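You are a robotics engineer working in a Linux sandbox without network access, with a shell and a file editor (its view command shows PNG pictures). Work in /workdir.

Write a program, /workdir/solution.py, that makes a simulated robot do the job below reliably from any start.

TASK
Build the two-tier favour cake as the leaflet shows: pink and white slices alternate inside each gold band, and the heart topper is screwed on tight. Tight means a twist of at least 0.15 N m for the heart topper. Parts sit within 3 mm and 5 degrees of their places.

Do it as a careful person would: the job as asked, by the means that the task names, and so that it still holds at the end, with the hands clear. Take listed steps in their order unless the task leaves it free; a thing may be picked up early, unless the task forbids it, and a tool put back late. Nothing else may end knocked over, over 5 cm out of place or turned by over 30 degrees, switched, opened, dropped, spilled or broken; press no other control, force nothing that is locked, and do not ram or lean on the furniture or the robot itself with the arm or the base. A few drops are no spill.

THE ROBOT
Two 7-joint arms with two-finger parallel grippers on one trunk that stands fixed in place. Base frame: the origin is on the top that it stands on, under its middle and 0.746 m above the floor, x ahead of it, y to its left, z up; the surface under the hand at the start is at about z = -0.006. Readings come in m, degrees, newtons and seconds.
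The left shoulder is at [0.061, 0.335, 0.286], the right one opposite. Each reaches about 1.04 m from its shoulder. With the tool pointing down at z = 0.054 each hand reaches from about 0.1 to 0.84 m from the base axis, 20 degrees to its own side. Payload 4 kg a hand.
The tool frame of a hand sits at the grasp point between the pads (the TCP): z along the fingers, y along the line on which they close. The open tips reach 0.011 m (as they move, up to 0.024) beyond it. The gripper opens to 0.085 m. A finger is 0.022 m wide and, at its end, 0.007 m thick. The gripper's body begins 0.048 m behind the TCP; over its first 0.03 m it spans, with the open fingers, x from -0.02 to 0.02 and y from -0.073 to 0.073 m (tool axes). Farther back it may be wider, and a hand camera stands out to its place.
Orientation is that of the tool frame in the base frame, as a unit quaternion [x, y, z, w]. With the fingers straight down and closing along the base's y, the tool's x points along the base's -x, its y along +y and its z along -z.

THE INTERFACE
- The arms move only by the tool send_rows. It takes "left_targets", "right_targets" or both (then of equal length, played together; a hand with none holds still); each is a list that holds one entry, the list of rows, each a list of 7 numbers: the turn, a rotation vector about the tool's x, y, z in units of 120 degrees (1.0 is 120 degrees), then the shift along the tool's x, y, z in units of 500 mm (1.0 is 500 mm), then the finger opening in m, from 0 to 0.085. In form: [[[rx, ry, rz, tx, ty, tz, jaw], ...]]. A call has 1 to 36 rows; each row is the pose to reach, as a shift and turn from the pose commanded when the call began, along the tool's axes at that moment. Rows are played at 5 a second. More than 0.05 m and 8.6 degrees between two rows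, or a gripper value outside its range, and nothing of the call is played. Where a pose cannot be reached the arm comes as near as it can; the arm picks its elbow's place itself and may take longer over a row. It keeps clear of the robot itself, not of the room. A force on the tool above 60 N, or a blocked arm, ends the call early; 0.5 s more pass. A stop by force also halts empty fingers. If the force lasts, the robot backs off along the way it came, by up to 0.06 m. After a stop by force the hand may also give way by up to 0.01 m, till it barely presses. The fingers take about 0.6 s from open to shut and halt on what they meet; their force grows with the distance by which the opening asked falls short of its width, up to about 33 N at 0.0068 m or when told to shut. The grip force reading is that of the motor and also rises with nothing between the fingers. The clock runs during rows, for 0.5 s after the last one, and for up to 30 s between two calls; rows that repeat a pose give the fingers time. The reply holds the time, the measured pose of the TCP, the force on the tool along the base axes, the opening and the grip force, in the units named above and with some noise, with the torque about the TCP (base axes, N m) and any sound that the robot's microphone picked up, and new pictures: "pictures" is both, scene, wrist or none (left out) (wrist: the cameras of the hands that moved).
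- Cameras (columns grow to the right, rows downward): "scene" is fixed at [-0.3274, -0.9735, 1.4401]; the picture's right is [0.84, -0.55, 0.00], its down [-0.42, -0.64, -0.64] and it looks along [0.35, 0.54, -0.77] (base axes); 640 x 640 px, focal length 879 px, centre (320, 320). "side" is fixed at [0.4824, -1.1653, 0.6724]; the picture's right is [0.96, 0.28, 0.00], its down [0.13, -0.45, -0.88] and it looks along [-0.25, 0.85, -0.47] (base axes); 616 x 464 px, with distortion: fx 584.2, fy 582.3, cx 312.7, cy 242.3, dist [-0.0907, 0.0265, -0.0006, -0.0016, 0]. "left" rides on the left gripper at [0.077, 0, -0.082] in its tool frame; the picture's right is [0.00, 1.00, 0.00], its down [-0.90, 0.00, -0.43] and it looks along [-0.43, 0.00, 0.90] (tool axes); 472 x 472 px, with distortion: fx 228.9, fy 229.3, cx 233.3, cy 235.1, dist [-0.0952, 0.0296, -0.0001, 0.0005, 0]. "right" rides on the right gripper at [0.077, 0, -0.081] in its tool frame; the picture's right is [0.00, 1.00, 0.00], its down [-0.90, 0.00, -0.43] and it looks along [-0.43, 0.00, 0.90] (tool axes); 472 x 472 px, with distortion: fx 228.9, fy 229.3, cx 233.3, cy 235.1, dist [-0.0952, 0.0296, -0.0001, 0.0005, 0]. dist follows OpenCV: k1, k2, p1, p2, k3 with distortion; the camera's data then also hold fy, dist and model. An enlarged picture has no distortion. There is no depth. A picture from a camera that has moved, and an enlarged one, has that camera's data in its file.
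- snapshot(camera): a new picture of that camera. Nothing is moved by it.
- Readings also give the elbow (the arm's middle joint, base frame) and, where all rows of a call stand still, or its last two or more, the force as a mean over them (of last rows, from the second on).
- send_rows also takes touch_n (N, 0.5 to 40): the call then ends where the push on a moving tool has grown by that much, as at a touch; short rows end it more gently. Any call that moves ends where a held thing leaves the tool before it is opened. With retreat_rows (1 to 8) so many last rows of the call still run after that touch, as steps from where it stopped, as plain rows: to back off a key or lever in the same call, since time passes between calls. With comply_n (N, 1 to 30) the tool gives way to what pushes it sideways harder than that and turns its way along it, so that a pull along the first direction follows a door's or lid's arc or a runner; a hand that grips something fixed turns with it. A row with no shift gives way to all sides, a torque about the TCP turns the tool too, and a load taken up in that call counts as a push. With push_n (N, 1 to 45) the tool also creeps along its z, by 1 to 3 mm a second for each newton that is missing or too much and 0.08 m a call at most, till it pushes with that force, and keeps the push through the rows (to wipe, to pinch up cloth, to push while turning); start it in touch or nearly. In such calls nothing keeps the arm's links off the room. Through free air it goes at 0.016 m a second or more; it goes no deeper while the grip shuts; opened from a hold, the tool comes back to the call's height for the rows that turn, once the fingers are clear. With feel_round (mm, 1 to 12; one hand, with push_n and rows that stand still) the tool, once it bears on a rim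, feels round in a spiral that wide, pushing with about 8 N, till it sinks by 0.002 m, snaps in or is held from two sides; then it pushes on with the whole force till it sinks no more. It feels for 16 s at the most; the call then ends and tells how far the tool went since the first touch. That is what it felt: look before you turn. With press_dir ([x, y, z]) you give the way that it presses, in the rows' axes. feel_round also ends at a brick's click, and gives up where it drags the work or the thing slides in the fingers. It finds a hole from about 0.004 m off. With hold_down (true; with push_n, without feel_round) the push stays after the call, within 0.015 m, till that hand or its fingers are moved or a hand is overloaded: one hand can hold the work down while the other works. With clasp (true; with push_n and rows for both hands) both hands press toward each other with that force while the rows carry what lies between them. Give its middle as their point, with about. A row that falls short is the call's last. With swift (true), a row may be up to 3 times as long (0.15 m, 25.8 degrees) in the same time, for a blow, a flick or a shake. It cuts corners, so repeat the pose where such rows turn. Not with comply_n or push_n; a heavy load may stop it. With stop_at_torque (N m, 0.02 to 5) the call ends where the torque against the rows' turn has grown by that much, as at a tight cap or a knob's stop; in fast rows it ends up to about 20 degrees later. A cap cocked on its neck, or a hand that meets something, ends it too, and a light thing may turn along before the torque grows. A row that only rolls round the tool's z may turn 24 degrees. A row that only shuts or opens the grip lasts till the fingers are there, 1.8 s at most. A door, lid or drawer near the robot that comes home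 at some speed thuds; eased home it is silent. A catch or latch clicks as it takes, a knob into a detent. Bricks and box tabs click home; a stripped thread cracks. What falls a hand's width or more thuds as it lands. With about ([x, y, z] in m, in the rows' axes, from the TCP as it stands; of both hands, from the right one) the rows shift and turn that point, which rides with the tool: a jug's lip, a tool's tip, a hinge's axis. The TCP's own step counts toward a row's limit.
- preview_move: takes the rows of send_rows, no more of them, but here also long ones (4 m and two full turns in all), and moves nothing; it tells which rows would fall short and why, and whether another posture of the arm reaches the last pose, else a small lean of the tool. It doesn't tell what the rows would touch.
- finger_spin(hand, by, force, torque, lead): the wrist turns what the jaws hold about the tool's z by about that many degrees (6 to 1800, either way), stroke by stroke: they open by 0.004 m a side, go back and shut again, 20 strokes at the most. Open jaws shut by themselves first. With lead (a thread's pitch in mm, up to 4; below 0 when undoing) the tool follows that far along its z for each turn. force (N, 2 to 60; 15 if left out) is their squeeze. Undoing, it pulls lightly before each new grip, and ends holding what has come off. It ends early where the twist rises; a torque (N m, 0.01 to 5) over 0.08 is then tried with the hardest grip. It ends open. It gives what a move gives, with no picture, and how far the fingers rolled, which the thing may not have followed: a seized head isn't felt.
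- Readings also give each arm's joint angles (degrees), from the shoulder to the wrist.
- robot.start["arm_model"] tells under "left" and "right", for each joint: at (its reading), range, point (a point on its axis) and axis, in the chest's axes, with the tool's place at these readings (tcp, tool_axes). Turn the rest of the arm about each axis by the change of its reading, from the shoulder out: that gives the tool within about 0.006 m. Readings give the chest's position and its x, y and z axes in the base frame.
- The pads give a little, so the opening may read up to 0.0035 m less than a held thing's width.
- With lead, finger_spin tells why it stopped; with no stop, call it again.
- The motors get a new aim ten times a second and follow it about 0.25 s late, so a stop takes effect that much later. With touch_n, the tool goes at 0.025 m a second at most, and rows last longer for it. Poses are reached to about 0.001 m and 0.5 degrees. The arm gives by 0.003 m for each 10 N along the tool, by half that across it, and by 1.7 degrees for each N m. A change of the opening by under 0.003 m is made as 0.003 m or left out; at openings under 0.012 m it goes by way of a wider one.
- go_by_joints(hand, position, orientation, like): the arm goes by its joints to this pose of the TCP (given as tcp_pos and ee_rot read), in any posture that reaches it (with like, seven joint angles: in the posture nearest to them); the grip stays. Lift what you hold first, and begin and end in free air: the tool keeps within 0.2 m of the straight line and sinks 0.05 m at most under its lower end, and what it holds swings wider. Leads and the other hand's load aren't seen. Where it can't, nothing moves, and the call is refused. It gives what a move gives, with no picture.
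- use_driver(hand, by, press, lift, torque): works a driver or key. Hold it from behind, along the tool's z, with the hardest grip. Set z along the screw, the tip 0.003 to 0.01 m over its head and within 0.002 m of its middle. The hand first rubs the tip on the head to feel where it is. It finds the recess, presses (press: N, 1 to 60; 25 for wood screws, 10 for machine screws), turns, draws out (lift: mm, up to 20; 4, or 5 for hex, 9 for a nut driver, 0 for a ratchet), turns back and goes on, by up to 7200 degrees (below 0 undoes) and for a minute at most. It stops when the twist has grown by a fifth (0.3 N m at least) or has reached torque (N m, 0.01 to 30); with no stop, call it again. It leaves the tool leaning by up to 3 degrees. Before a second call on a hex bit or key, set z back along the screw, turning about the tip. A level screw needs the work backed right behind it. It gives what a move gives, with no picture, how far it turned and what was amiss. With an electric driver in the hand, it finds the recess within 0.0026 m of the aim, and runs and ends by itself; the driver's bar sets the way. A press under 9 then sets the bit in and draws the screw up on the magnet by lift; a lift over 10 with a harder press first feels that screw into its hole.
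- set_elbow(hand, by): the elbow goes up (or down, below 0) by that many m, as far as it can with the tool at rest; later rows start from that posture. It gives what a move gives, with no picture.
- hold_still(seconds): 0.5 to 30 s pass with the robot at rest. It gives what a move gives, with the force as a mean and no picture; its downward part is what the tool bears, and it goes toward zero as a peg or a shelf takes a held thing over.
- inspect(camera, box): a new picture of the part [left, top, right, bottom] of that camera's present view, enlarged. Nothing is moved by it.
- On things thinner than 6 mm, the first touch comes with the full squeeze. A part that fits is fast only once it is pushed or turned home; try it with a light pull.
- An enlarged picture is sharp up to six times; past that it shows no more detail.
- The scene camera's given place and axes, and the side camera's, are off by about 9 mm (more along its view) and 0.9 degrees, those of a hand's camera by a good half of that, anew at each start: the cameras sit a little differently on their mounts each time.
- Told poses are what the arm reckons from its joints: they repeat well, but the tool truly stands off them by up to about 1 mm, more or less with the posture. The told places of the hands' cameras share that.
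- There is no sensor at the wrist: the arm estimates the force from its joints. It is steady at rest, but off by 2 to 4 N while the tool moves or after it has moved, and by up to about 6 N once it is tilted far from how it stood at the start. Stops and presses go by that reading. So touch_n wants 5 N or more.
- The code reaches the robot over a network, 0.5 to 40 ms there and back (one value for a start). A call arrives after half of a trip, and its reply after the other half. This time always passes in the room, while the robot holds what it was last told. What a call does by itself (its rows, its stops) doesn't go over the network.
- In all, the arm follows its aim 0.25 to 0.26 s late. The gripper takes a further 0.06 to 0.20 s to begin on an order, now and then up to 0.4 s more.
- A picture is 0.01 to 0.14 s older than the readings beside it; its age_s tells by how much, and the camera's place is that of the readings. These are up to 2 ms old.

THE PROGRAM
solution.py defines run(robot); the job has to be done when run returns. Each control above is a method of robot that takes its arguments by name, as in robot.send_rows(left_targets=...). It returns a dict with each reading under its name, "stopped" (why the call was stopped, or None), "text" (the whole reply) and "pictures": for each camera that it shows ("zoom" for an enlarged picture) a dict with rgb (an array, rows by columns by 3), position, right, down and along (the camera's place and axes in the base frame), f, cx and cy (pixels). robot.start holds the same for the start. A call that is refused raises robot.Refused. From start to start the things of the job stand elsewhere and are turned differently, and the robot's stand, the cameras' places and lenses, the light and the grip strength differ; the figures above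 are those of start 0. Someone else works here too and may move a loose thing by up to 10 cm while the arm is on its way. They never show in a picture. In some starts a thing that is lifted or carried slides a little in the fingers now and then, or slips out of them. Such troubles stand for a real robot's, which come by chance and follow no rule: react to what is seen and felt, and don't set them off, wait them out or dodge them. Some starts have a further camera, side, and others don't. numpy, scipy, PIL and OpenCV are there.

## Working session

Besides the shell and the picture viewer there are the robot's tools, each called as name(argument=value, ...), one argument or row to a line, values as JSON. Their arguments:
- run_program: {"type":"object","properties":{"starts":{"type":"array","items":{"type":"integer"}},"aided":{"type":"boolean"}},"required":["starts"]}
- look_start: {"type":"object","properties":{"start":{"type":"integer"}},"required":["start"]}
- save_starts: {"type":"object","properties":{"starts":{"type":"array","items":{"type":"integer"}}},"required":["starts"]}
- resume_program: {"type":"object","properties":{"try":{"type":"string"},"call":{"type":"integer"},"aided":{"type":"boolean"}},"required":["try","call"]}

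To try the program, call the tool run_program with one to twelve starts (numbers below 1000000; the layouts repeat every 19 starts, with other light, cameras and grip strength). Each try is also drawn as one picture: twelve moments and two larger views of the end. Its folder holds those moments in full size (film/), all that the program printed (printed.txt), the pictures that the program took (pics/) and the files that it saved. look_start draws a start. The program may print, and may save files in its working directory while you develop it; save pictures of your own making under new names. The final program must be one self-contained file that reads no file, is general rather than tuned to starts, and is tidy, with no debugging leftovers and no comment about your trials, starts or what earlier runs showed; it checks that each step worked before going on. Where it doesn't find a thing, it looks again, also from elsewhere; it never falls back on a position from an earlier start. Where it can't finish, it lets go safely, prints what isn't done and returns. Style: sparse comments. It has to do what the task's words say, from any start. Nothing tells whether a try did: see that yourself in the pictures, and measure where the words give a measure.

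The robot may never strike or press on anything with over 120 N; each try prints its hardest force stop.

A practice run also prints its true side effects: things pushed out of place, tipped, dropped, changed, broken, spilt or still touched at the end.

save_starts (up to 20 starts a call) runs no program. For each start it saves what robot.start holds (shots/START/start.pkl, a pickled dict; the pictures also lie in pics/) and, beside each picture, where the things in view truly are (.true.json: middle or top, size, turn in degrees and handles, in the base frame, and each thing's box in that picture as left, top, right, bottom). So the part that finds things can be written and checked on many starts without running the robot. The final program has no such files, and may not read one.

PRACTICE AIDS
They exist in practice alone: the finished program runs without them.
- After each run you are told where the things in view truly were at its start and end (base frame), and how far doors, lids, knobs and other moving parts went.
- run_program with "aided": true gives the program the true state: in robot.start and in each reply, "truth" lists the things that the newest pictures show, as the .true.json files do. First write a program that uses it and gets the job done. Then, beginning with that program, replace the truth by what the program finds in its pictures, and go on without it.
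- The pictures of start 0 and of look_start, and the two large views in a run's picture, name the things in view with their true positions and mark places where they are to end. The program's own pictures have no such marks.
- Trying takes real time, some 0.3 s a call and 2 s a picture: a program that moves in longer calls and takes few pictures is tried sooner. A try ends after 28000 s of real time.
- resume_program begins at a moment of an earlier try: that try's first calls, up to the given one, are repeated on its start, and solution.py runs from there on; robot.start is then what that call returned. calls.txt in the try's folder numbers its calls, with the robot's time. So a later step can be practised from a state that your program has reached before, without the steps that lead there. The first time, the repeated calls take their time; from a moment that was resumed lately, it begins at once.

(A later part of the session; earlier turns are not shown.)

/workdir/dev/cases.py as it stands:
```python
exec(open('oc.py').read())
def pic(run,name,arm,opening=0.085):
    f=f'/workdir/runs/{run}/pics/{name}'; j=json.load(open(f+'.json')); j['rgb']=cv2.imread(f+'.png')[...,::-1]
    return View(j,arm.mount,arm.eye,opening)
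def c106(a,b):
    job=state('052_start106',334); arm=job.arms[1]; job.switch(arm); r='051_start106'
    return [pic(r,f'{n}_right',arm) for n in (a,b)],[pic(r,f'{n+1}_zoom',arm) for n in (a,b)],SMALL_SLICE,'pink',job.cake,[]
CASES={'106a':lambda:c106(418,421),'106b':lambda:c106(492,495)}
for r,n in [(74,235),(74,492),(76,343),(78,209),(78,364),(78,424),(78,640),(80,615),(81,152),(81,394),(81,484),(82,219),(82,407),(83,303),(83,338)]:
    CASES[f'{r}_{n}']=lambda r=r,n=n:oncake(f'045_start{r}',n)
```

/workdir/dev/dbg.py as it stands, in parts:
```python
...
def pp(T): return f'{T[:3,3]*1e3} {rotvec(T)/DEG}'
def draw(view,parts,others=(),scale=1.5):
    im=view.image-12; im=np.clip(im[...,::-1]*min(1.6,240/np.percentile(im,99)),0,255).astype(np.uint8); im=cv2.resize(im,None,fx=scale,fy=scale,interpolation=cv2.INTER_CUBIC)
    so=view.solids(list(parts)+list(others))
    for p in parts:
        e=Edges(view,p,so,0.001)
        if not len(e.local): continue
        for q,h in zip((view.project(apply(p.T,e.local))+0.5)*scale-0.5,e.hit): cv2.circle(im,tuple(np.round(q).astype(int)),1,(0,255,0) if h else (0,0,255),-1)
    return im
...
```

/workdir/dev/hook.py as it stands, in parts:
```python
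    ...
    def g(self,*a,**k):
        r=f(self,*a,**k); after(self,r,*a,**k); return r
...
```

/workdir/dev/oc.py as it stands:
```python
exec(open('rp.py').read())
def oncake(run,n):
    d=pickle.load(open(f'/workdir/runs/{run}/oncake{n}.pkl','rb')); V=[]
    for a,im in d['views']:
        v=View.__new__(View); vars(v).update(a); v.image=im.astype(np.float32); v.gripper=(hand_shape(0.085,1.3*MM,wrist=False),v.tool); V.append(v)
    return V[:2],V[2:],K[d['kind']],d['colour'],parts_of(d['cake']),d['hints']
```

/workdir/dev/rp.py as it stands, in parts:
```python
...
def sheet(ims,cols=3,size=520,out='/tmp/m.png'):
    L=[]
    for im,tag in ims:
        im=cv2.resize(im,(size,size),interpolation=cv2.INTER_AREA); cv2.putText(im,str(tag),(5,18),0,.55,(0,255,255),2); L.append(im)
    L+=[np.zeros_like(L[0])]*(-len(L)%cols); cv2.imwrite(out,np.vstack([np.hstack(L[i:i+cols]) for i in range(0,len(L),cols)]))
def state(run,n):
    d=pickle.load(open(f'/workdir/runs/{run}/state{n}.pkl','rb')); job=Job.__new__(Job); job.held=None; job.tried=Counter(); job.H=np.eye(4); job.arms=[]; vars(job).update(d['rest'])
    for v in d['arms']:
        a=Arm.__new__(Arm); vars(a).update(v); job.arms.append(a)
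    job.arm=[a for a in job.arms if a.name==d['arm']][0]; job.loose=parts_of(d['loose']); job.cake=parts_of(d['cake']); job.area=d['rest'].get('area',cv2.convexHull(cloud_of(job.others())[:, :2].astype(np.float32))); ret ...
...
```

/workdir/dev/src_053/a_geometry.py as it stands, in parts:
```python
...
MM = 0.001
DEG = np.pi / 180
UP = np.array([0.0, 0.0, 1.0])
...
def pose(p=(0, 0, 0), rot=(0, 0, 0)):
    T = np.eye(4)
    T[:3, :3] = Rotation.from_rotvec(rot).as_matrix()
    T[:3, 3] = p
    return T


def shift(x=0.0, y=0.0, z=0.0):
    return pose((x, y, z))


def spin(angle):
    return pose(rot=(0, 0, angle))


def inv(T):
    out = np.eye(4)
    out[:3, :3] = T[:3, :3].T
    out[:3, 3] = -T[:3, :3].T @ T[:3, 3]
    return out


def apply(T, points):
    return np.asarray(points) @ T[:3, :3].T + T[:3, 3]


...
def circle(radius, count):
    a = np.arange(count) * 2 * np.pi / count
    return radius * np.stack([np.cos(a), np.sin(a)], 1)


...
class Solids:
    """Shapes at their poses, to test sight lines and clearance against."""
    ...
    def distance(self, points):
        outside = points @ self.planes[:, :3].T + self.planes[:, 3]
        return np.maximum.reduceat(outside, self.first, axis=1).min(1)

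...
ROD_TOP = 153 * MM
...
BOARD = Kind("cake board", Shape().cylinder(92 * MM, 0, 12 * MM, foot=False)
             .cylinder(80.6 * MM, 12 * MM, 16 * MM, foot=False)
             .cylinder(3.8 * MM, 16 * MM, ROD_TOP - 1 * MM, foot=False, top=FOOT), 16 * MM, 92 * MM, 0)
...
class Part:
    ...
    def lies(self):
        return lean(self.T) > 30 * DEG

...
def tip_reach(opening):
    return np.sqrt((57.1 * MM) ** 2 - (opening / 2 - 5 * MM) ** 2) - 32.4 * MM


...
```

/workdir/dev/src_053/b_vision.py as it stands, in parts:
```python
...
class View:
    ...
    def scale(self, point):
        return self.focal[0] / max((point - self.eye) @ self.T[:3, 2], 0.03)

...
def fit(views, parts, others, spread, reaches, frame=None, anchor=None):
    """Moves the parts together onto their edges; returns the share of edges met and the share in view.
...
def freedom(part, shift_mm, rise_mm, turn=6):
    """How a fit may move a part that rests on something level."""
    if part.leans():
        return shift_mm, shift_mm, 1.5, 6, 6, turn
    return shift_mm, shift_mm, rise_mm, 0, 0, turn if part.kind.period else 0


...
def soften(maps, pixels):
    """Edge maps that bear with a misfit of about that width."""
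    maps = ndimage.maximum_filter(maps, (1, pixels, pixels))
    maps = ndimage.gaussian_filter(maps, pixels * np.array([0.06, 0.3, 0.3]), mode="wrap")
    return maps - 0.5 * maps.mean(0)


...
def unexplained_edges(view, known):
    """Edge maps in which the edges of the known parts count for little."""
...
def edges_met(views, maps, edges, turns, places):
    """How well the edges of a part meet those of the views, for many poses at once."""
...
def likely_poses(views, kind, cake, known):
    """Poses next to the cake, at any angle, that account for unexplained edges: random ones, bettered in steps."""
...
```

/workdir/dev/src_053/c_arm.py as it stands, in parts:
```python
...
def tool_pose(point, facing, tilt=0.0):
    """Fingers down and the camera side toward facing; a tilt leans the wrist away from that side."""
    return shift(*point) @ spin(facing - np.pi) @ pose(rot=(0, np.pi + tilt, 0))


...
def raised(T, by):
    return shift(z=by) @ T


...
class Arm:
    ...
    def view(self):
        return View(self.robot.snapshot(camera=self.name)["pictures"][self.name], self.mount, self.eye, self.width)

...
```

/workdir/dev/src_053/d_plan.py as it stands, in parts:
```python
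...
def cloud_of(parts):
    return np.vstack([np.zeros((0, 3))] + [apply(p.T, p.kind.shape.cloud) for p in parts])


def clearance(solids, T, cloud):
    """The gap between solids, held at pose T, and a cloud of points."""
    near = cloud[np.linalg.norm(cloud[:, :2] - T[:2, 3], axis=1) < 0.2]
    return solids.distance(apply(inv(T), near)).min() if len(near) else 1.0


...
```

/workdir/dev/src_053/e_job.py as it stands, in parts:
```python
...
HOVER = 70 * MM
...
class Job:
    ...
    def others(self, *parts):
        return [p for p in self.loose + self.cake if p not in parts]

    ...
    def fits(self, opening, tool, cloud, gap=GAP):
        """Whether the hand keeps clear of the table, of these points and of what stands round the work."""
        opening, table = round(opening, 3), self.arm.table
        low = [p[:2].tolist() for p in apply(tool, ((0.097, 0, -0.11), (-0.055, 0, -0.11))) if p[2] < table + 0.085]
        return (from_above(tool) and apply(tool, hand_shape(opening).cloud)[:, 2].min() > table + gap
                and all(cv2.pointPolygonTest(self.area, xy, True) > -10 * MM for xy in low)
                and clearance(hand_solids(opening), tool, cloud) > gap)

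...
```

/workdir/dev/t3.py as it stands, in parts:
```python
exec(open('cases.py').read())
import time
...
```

View /tmp/m.png

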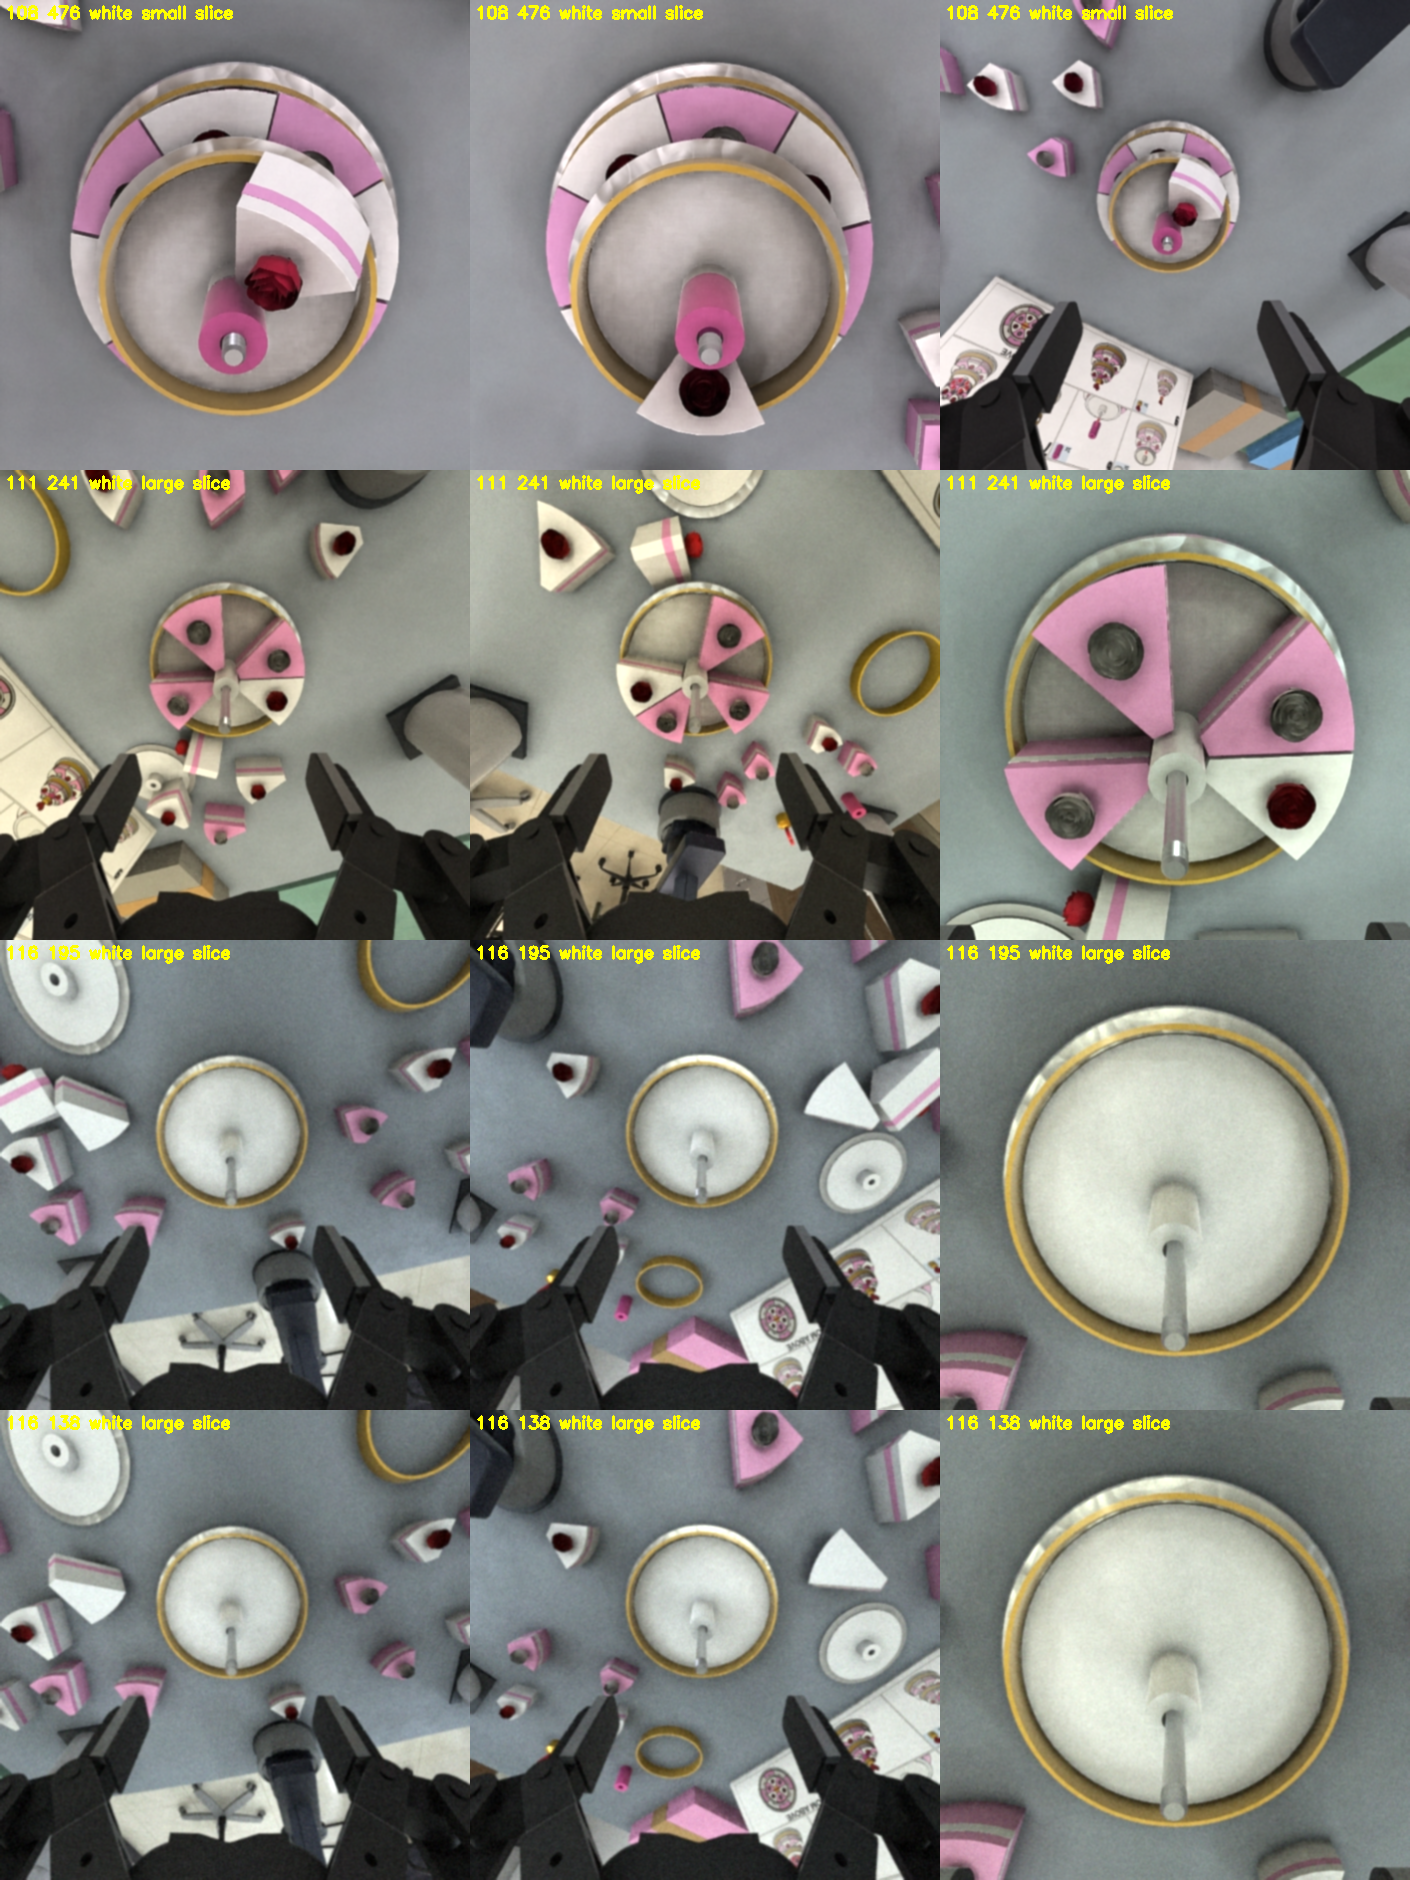

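```bash
cd /workdir/dev; grep -h "oncake" ../runs/054_start1{09,10,12,13,14,15,17,18,19}/log.txt | sed 's/  */ /g' | cut -c1-110; cat >> cases.py <<'E'
def c54(r,n,run='054'):
    w,c,kind,col,known,h=oncake(f'{run}_start{r}',n); i=[p.kind for p in known].index(BOARD); return w,c,kind,col,known[i:],known[:i]
for f in sorted(glob.glob('../runs/054*/oncake*.pkl')):
    r=int(f.split('start')[1][:3]); n=int(f.split('oncake')[1][:-4])
    if r not in (111,116) and (r!=108 or n in (238,309,476,582,637,732)): CASES[f'{r}_{n}']=lambda r=r,n=n:c54(r,n)
E
cat > t4.py <<'E'
exec(open('cases.py').read())
w,c,kind,col,cake,loose=CASES['108_476'](); known=loose+cake
best=[]
for out,up,dip in product((4,8,12),(9,13),(-28,-33,-38)):
    p=Part(kind,shift(*cake[0].T[:3,3])@shift(z=.09)@spin(-172*DEG)@pose((kind.rose_at+out*MM,0,up*MM),(0,dip*DEG,0)),col)
    p.match,_=fit(c,[p],known,freedom(p,4,1,15),(6,5,4,3,2,1.5,1,1)); best.append(p); print(out,up,dip,'%.2f'%p.match,end=' | ')
b=max(best,key=lambda p:p.match); print(pp(inv(shift(*cake[0].T[:3,3])@shift(z=.09)@spin(-172*DEG)@shift(kind.rose_at))@b.T))
edges=kind.shape.edges[np.linspace(0,len(kind.shape.edges)-1,90).astype(int)]
Ts=likely_poses(w,kind,cake,known)
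for px in (9,7,5,3):
    maps=[soften(unexplained_edges(v,known),px) for v in w]; A=np.array([b.T]+Ts[:60:10]); print(px,edges_met(w,maps,edges,A[:,:3,:3],A[:,:3,3]).round(2).tolist())
ims=[(draw(v,[b],known,1),'true') for v in c]+[(draw(c[0],[Part(kind,Ts[0],col)],known,1),'top')]
for v in w: ims.append((np.repeat((unexplained_edges(v,known).max(0)*255).astype(np.uint8)[90:330,110:350,None],3,2),''))
ims.append((draw(w[0],[Part(kind,T,col) for T in Ts[:60:6]],[],1),'top'))
sheet(ims,3,450)
E
OMP_NUM_THREADS=1 python t4.py
```

```text
[168] CHECK oncake white large slice [315.2 24. 29. ] [-112.3 6. -34. ] 0.99
[288] CHECK oncake pink large slice [ 295.3 -130.9 23.4] [-11.8 -13.3 -82.8] 0.86
[386] CHECK oncake white large slice [310.1 20. 31.7] [-118.1 -1.1 -27.3] 0.97
[147] CHECK oncake white long pillar [294. -52.9 8.2] [-0.5 0.4 7.9] 0.74
[326] CHECK oncake white large slice [256.2 -7.7 36.9] [-40.4 -51.7 130. ] 0.92
[546] CHECK oncake pink small slice [264.5 -21.2 92.7] [ 21.6 -9.6 130. ] 0.92
[253] CHECK oncake white large slice [262.3 173.9 28.1] [ 5.8 -16.1 37.8] 0.98
[340] CHECK oncake pink large slice [206.8 73.6 28.3] [-14.1 -13. -95.8] 0.91
[97] CHECK oncake white long pillar [255.8 99.7 7.7] [ 0. 0. 30.] 0.83
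[450] CHECK oncake pink small slice [234.3 138.6 92.4] [ 25.2 -14.6 115.3] 0.90
[269] CHECK oncake white large slice [311.7 -58.6 21.9] [ -7.3 -15.6 -48.3] 1.00
[322] CHECK oncake white large slice [312. -59.9 21.4] [ -7.4 -15.8 -49.2] 0.86
[374] CHECK oncake white large slice [230.5 -49.8 10.3] [ 0.5 -0.1 -138.4] 0.98
[98] CHECK oncake white long pillar [295.9 -59.9 16.6] [-0.4 0.2 89.9] 0.24
[199] CHECK oncake white long pillar [291.1 -51.7 11.3] [-0.1 -0.2 45.8] 0.74
[243] CHECK oncake white long pillar [291.9 -51. 12.2] [ -0.1 -0.1 101.8] 0.88
[460] CHECK oncake white large slice [ 257.9 -103.7 23.5] [ -18.1 -9.7 -123.1] 0.98
[671] CHECK oncake white small slice [247.9 -60.5 95.2] [ -37.4 -2.9 -166.9] 0.96
[354] CHECK oncake white tier plate [280.1 75.7 73.3] [-0. -0. 80.] 0.91
[403] CHECK oncake white small slice [ 186.9 -116.9 96.7] [ -36.4 -3.5 -163.1] 0.91
[456] CHECK oncake white small slice [ 185.7 -115.9 95.5] [ -41.2 -5.4 -162.9] 0.79
[574] CHECK oncake pink small slice [207.6 -80.2 85.3] [ -0.4 -0.1 128.9] 0.95
[296] CHECK oncake pink large slice [ 282.2 -153.1 21.3] [-12.7 -13.4 -85.9] 0.95
[520] CHECK oncake pink short pillar [278.2 -90.3 99.5] [ 0. -0. 40.] 0.96
4 9 -28 0.96 | 4 9 -33 0.26 | 4 9 -38 0.29 | 4 13 -28 0.97 | 4 13 -33 0.40 | 4 13 -38 0.29 | 8 9 -28 0.96 | 8 9 -33 0.96 | 8 9 -38 0.33 | 8 13 -28 0.96 | 8 13 -33 0.97 | 8 13 -38 0.33 | 12 9 -28 0.53 | 12 9 -33 0.97 | 12 9 -38 0.97 | 12 13 -28 0.52 | 12 13 -33 0.97 | 12 13 -38 0.97 | [11.4  1.1 12.6] [  0.7 -33.3  -0.5]
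9 [0.87, 0.95, 0.95, 0.93, 0.93, 0.95, 0.94]
7 [0.89, 0.99, 0.97, 0.95, 0.95, 0.96, 0.96]
5 [0.92, 1.01, 0.98, 0.96, 0.96, 0.95, 0.96]
3 [0.95, 0.97, 0.95, 0.92, 0.94, 0.93, 0.9]
```

View /tmp/m.png

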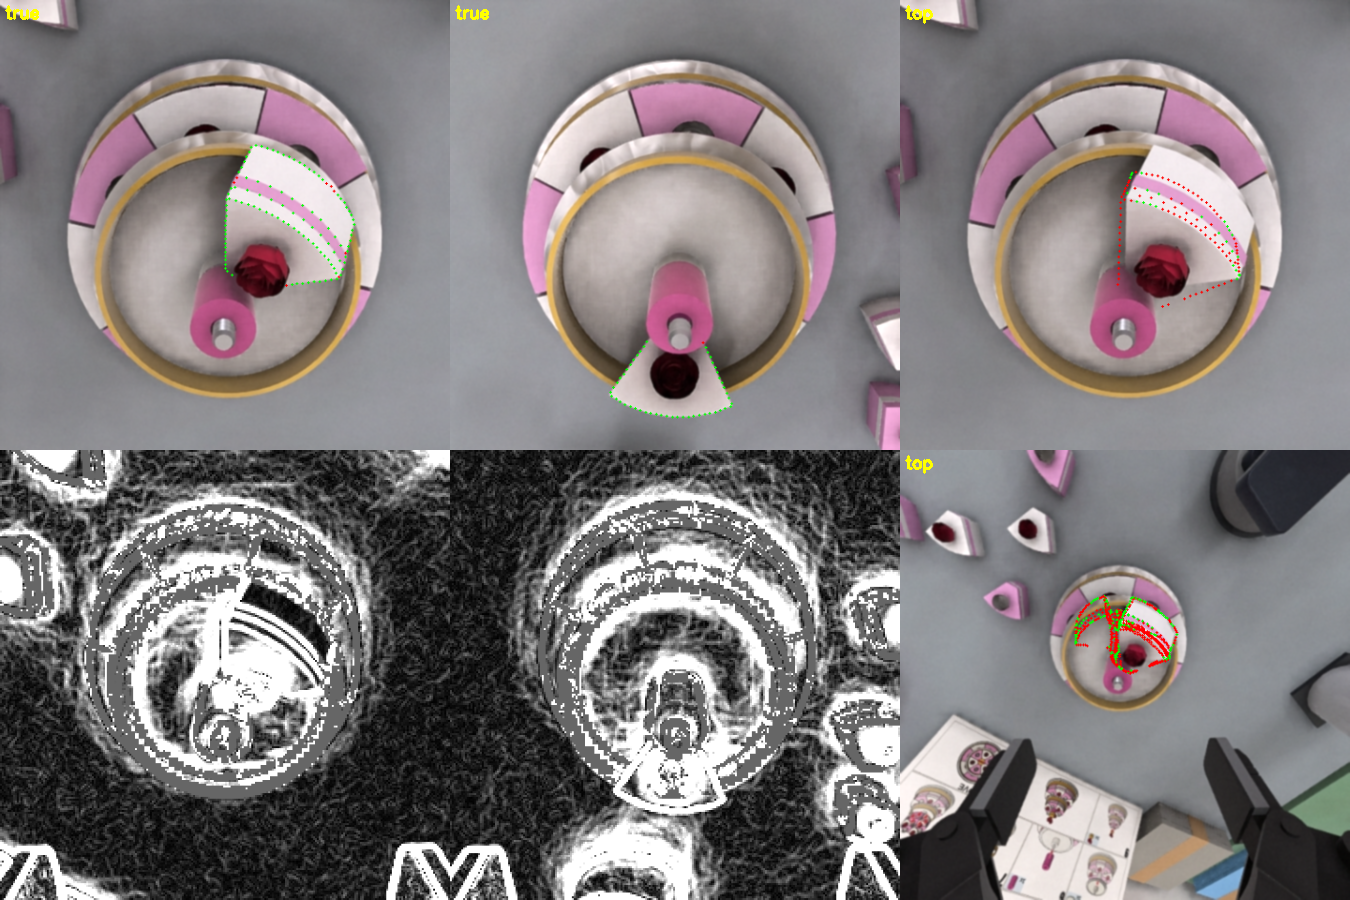

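```bash
cd /workdir/dev; cat > mktruth.py <<'E'
exec(open('cases.py').read())
import re
T={}
def P(p,r): return pose(np.array(p)*MM,np.array(r)*DEG)
for k,p,r in [('106a',(296,-103.3,102.3),(-37.2,-9.9,110.5)),('106b',(285.6,-118,102),(-51.2,5.3,110.5)),('74_235',(207.3,73.6,28),(-14.2,-12.9,-97.4)),('74_492',(260.8,130.7,100.3),(-1.3,-31.1,-6.2)),
 ('78_364',(314.6,42.1,24.8),(2.1,-16,11.6)),('78_424',(307.9,73.6,47.5),(-38.2,-18.9,39.4)),('80_615',(241.5,-63.6,96.4),(14.7,-19.3,74)),('78_640',(275.2,11.6,83.6),(35.2,-23.5,165.5)),
 ('81_484',(280.6,-154.4,21),(-13.1,-12.9,-86.3)),('82_407',(229.2,44.7,42.1),(-21,72.9,159.4)),('83_338',(369.2,31.3,27.4),(21,28.8,44.1)),('76_343',(271.7,-10.3,100.1),(0,0,0))]: T[k]=P(p,r)
for k in '109_168 109_288 110_326 110_546 113_450 114_322 114_374 115_671 118_403 118_456 118_574 108_637 119_520'.split():
    r,n=k.split('_'); l=[l for l in open(f'../runs/054_start{r}/log.txt') if l.startswith(f'[{n}] CHECK oncake')][0]
    a=[[float(x) for x in g.split()] for g in re.findall(r'\[([^\]]*)\]',l)[1:]]; T[k]=P(*a)
w,c,kind,col,cake,loose=CASES['108_476']()
T['108_476']=shift(*cake[0].T[:3,3])@shift(z=.09)@spin(-172*DEG)@shift(kind.rose_at)@P((11.4,1.1,12.6),(0.7,-33.3,-0.5))
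pickle.dump(T,open('truth_oc.pkl','wb'))
E
python mktruth.py; cat > t2.py <<'E'
exec(open('cases.py').read())
import time
from multiprocessing import Pool
from scipy.spatial import cKDTree
TR=pickle.load(open('truth_oc.pkl','rb'))
P=dict(known=0.4,N=100000,close=1,thin=1,sat=0.012,c=10,jr=1.0,jp=0.33,mean=0.5,M=90,vis=0.1,levels=((8,3000,25),(6,1000,30),(4,300,50),(2,60,100)))
def emaps(view):
    log = np.log(view.image)
    gx, gy = np.gradient(log, axis=1), np.gradient(log, axis=0)
    slopes = np.array([np.linalg.norm(gx * np.cos(a) + gy * np.sin(a), axis=2) for a in np.arange(8) * np.pi / 8])
    if not P['thin']: return np.clip((slopes - np.roll(slopes, 4, 0)) / 0.04, 0, 1) * (slopes > 0.88 * slopes.max(0))
    return np.clip((slopes - ndimage.gaussian_filter(slopes,(0,2,2))) / P['sat'], 0, 1) * (slopes > 0.88 * slopes.max(0))
edge_maps=emaps
def lp(views,kind,cake,known):
    rng, middle, span = np.random.default_rng(1), kind.shape.cloud.mean(0), BOARD.radius + kind.radius
    edges = kind.shape.edges[np.linspace(0, len(kind.shape.edges) - 1, P['M']).astype(int)]
    edges[:, :3] -= middle
    places = cake[0].T[:3, 3] + rng.uniform((-span, -span, 15 * MM), (span, span, ROD_TOP), (20000, 3))
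    gaps = Solids([(p.kind.shape, p.T) for p in cake]).distance(places)
    places = rng.choice(places[(gaps > 3 * MM) & (gaps < 25 * MM)], P['N'])
    turns = Rotation.from_quat(rng.normal(size=(len(places), 4))).as_matrix()
    unexplained = [unexplained_edges(view, known) for view in views]
    for mm, keep, rounds in P['levels']:
        maps=[]
        for v,m in zip(views,unexplained):
            px=int(mm*MM*v.scale(places.mean(0))/2)*2+1
            m=ndimage.gaussian_filter(ndimage.maximum_filter(m,(1,px,px)),(0.065*mm,0.3*px,0.3*px),mode='wrap'); maps.append(m-P['mean']*m.mean(0))
        scores = edges_met(views, maps, edges, turns, places)
        turns, places, scores = (values[np.argsort(-scores)[:keep]] for values in (turns, places, scores))
        for a, b in mm * rng.normal(size=(rounds, 2, keep, 3)):
            turned, moved = Rotation.from_rotvec(P['jr'] * DEG * a).as_matrix() @ turns, places + P['jp'] * MM * b * (1, 1, 2)
            met = edges_met(views, maps, edges, turned, moved)
            better = met > scores
            turns[better], places[better], scores[better] = turned[better], moved[better], met[better]
    o=np.argsort(-scores)
    return [pose(p, turn) @ shift(*-middle) for p, turn in zip(places[o], Rotation.from_matrix(turns[o]).as_rotvec())]
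def one(name):
    w,c,kind,col,cake,loose=CASES[name](); loose=[p for p in loose if isinstance(p,Part)]
    Ts=lp(c if P['close'] else w,kind,cake,loose+cake); cl=kind.shape.cloud; t=apply(TR[name],cl)
    d=np.array([np.linalg.norm(apply(T,cl)-t,axis=1).mean() if kind.period else np.linalg.norm(apply(T,cl).mean(0)-t.mean(0))+kind.radius*np.linalg.norm(np.cross(T[:3,2],TR[name][:3,2])) for T in Ts])
    return name,int((d<4*MM).sum()),int((d<4*MM).argmax())
P0=dict(P)
for a in sys.argv[1:]:
    P.update(P0); P.update(eval(f'dict({a})')); t=time.time()
    with Pool(2) as pool: R=pool.map(one,list(TR),1)
    print(a,'| found',sum(n>0 for _,n,_ in R),'of',len(R),'top1',sum(n>0 and r==0 for _,n,r in R),'median n',np.median([n for _,n,_ in R]),'miss',[k for k,n,_ in R if not n],'%ds'%(time.time()-t),flush=True)
E
OMP_NUM_THREADS=1 timeout 570 python t2.py close=0,thin=0 close=0 close=1 close=1,sat=0.03
```

```text
close=0,thin=0 | found 18 of 26 top1 13 median n 2.0 miss ['109_288', '114_322', '114_374', '115_671', '118_403', '118_456', '118_574', '108_637'] 111s
close=0 | found 19 of 26 top1 13 median n 2.0 miss ['106b', '80_615', '81_484', '109_168', '109_288', '114_322', '114_374'] 107s
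close=1 | found 11 of 26 top1 10 median n 0.0 miss ['106a', '106b', '74_235', '74_492', '78_364', '78_424', '83_338', '109_168', '109_288', '110_326', '113_450', '114_322', '114_374', '118_574', '108_476'] 115s
close=1,sat=0.03 | found 23 of 26 top1 20 median n 6.5 miss ['78_424', '83_338', '109_168'] 112s
```

```bash
cd /workdir/dev; OMP_NUM_THREADS=1 timeout 575 python t2.py close=0,sat=0.03 close=0,sat=0.06 close=0,sat=0.1 close=1,sat=0.06
```

```text
close=0,sat=0.03 | found 24 of 26 top1 18 median n 7.0 miss ['109_288', '108_637'] 117s
close=0,sat=0.06 | found 24 of 26 top1 14 median n 5.5 miss ['109_288', '114_374'] 114s
close=0,sat=0.1 | found 25 of 26 top1 16 median n 5.0 miss ['109_288'] 113s
close=1,sat=0.06 | found 23 of 26 top1 19 median n 9.5 miss ['106a', '83_338', '109_168'] 117s
```

```bash
cd /workdir/dev; grep "stray\|STATE" ../runs/054_start111/log.txt | sed 's/  */ /g' | sed -n '5,22p' | cut -c1-110;  grep "stray\|STATE" ../runs/054_start116/log.txt | sed 's/  */ /g' | sed -n '4,26p' | cut -c1-110
```

```text
[128] STATE 128 16 5
[147] strays white large slice at [334.5 168.9 17.7] d [-0.1 -0.4 -0.7] [-0.1 0. 0.1] m 0.92 s 1.00
[148] strays white large slice at [334.5 168.9 17.7] d [-0.2 -0.7 -1.2] [-0.3 -0.2 0.9] m 0.94 s 1.00
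[149] strays white large slice at [338.9 174. 13.3] d [ 0.4 -0.6 -3.1] [-0.3 0. -1.1] m 0.43 s 1.00
[149] CHECK stray white large slice [334.5 168.9 17.7] [ 46.3 80.4 -41.3] 0.92
[149] CHECK stray white large slice [334.5 168.9 17.7] [ 46.3 80.4 -41.3] 0.94
[149] CHECK stray white large slice [338.9 174. 13.3] [ 42.6 81.2 -45.2] 0.43
[169] STATE 169 15 6
[191] STATE 191 14 7
[261] STATE 261 12 8
[281] STATE 281 11 9
[289] strays white large slice at [334.4 169. 17.9] d [-0.2 -0.2 0. ] [-0.3 0.2 0. ] m 0.95 s 1.00
[289] CHECK stray white large slice [334.4 169. 17.9] [ 46.2 80.4 -41.2] 0.95
[333] strays white large slice at [334.1 168.8 17.7] d [-0.3 -0.2 0. ] [-0.2 0.1 -0.1] m 0.91 s 0.99
[333] CHECK stray white large slice [334.1 168.8 17.7] [ 46.2 80.4 -41.2] 0.91
[341] strays white large slice at [572.6 202.8 17.4] d [0.7 1. 0.4] [-0.3 -0.4 1.9] m 0.23 s 0.59
[342] strays white large slice at [583.7 199.5 12.3] d [ 1. -0. 0.4] [0.7 0.9 0.4] m 0.15 s 0.69
[342] CHECK stray white large slice [572.6 202.8 17.4] [-62.2 74.9 57.6] 0.23
[156] strays white large slice at [345.2 212.6 19.4] d [-0. 1.2 1.2] [-1.7 -0.9 -0.6] m 0.60 s 1.00
[156] CHECK stray white large slice [345.2 212.6 19.4] [69. 57.2 92.7] 0.60
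[159] strays white large slice at [340.8 225.3 22.3] d [-0. 0.5 3.1] [-0.9 -1.1 -0.3] m 0.76 s 1.00
[160] strays white large slice at [341.3 218.5 22.7] d [-0.1 -1. 3.5] [ 0.5 -0.9 0.1] m 0.72 s 1.00
[161] strays white large slice at [341.2 220.3 22.7] d [-0.3 0.5 3.4] [ 0.1 -0.7 -0.3] m 0.71 s 1.00
[161] CHECK stray white large slice [340.8 225.3 22.3] [74.8 60.5 90.1] 0.76
[161] CHECK stray white large slice [341.3 218.5 22.7] [-78.5 51.2 -82. ] 0.72
[161] CHECK stray white large slice [341.2 220.3 22.7] [78.6 57.8 94.1] 0.71
[169] strays white large slice at [340.9 204.4 21. ] d [-0.3 0.1 2.7] [-1.4 0.3 -0.4] m 0.69 s 1.00
[170] strays white large slice at [339.9 204.3 22.3] d [-0.1 0.5 4.1] [-0.5 -0. -0.5] m 0.62 s 1.00
[170] CHECK stray white large slice [340.9 204.4 21. ] [-85.3 50.1 -83.9] 0.69
[170] CHECK stray white large slice [339.9 204.3 22.3] [-84.1 53.3 -79.6] 0.62
[173] strays white large slice at [341. 215.1 22.4] d [-0.1 -0.7 3.4] [ 1.7 -0.5 0.2] m 0.80 s 1.00
[174] strays white large slice at [340.2 222.7 22.3] d [-0.2 1.2 3.4] [ 0.2 -0.8 0.1] m 0.79 s 1.00
[175] strays white large slice at [340.3 220.6 22.7] d [-0.2 1.5 3.8] [ 1.7 -0.7 0.3] m 0.70 s 1.00
[175] CHECK stray white large slice [341. 215.1 22.4] [-78.1 52.7 -80.1] 0.80
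[175] CHECK stray white large slice [340.2 222.7 22.3] [74.5 61.9 88.4] 0.79
[175] CHECK stray white large slice [340.3 220.6 22.7] [80.9 57.6 94.3] 0.70
[216] STATE 216 17 4
[237] STATE 237 16 5
[258] STATE 258 15 6
[280] strays pink large slice at [ 352.9 -130.4 17.5] d [ 0. 0.1 -0.3] [-0.2 0.1 0.1] m 0.86 s 0.92
[281] strays pink large slice at [ 352.9 -130.5 17.4] d [-0. 0.3 -0.1] [-0.4 0.1 0.2] m 0.85 s 0.92
```

```bash
cd /workdir/dev; cat > t4.py <<'E'
exec(open('cases.py').read())
def top(job,part):
    im=np.full((600,600,3),255,np.uint8); f=lambda P:np.int32(np.c_[300-(P[:,1]-part.T[1,3])*1500,300-(P[:,0]-part.T[0,3])*1500])
    cv2.polylines(im,[f(job.area[:,0])],True,(0,160,0),1)
    for p in job.others(part)+[part]:
        for q in f(cloud_of([p])): cv2.circle(im,tuple(q.tolist()),2,(0,0,255) if p is part else (0,0,0),-1)
    return im
ims=[]
for run,n,p,r,col in (('054_start111',281,(334.5,168.9,17.7),(46.3,80.4,-41.3),'white'),('054_start116',355,None,None,'pink'),('054_start116',355,(340.8,225.3,22.3),(74.8,60.5,90.1),'white')):
    ns=[int(f.split('state')[1][:-4]) for f in glob.glob(f'../runs/{run}/state*.pkl')]; job=self=state(run,max(k for k in ns if k<=n))
    L=[q for q in job.loose if q.lies()]; print([(str(q),pp(q.T)) for q in L])
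    part=min(L,key=lambda q:abs(q.T[1,3]-(p[1]*MM if p else -0.13)))
    cloud, body = cloud_of(self.others(part)), cloud_of([part])
    middle, solids = np.r_[body[:, :2].mean(0), self.arm.table], Solids([(part.kind.shape, np.eye(4))])
    for bearing in np.arange(24) * 15 * DEG:
        along = spin(bearing)[:3, 0]
        moves = [shift(*length * along) for length in np.arange(0, 51, 10) * MM]
        gaps = [clearance(solids, move @ part.T, cloud) for move in moves]
        if min(gaps) < min(gaps[0] - 1 * MM, 3 * MM): continue
        point = middle + (((body - middle) @ along).min() - 18 * MM) * along + (3 * MM + tip_reach(0)) * UP; c=np.zeros(3,int)
        for arm, turn, tilt in product(self.arms, np.arange(4) * 90 * DEG, np.array([0, -25, 25]) * DEG):
            start = tool_pose(point + 11 * MM * abs(tilt) * UP, bearing + turn, tilt)
            strain = max(arm.strain(T) for T in (raised(start, HOVER), start, moves[-1] @ start))
            c+=np.cumprod([strain < 5, self.fits(0, start, body), all(self.fits(0, m @ start, cloud) for m in moves)])
        print(round(bearing/DEG),(np.array(gaps)*1e3).round(),c)
    ims.append((top(job,part),run))
sheet(ims,3,500)
E
OMP_NUM_THREADS=1 python t4.py
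```

```text
[('white large slice', '[334.5 168.9  17.7] [ 46.3  80.4 -41.3]')]
60 [ 0.  3.  1. -0.  1.  1.] [16  6  0]
75 [0. 4. 4. 4. 5. 8.] [16  6  0]
90 [ 0.  4.  7.  9. 12. 17.] [20  4  0]
105 [ 0.  3.  5.  8. 12. 15.] [23  4  0]
120 [0. 1. 2. 4. 6. 7.] [20  4  0]
[('white large slice', '[ 353.3 -130.6   17. ] [-44.7 -85.3  61.8]'), ('white large slice', '[ 353.3 -130.6   17. ] [-44.7 -85.3  61.8]'), ('pink large slice', '[ 352.9 -130.4   17.3] [-44.6 -85.3  61.8]')]
[('white large slice', '[ 353.3 -130.6   17. ] [-44.7 -85.3  61.8]'), ('white large slice', '[ 353.3 -130.6   17. ] [-44.7 -85.3  61.8]'), ('pink large slice', '[ 352.9 -130.4   17.3] [-44.6 -85.3  61.8]')]
```

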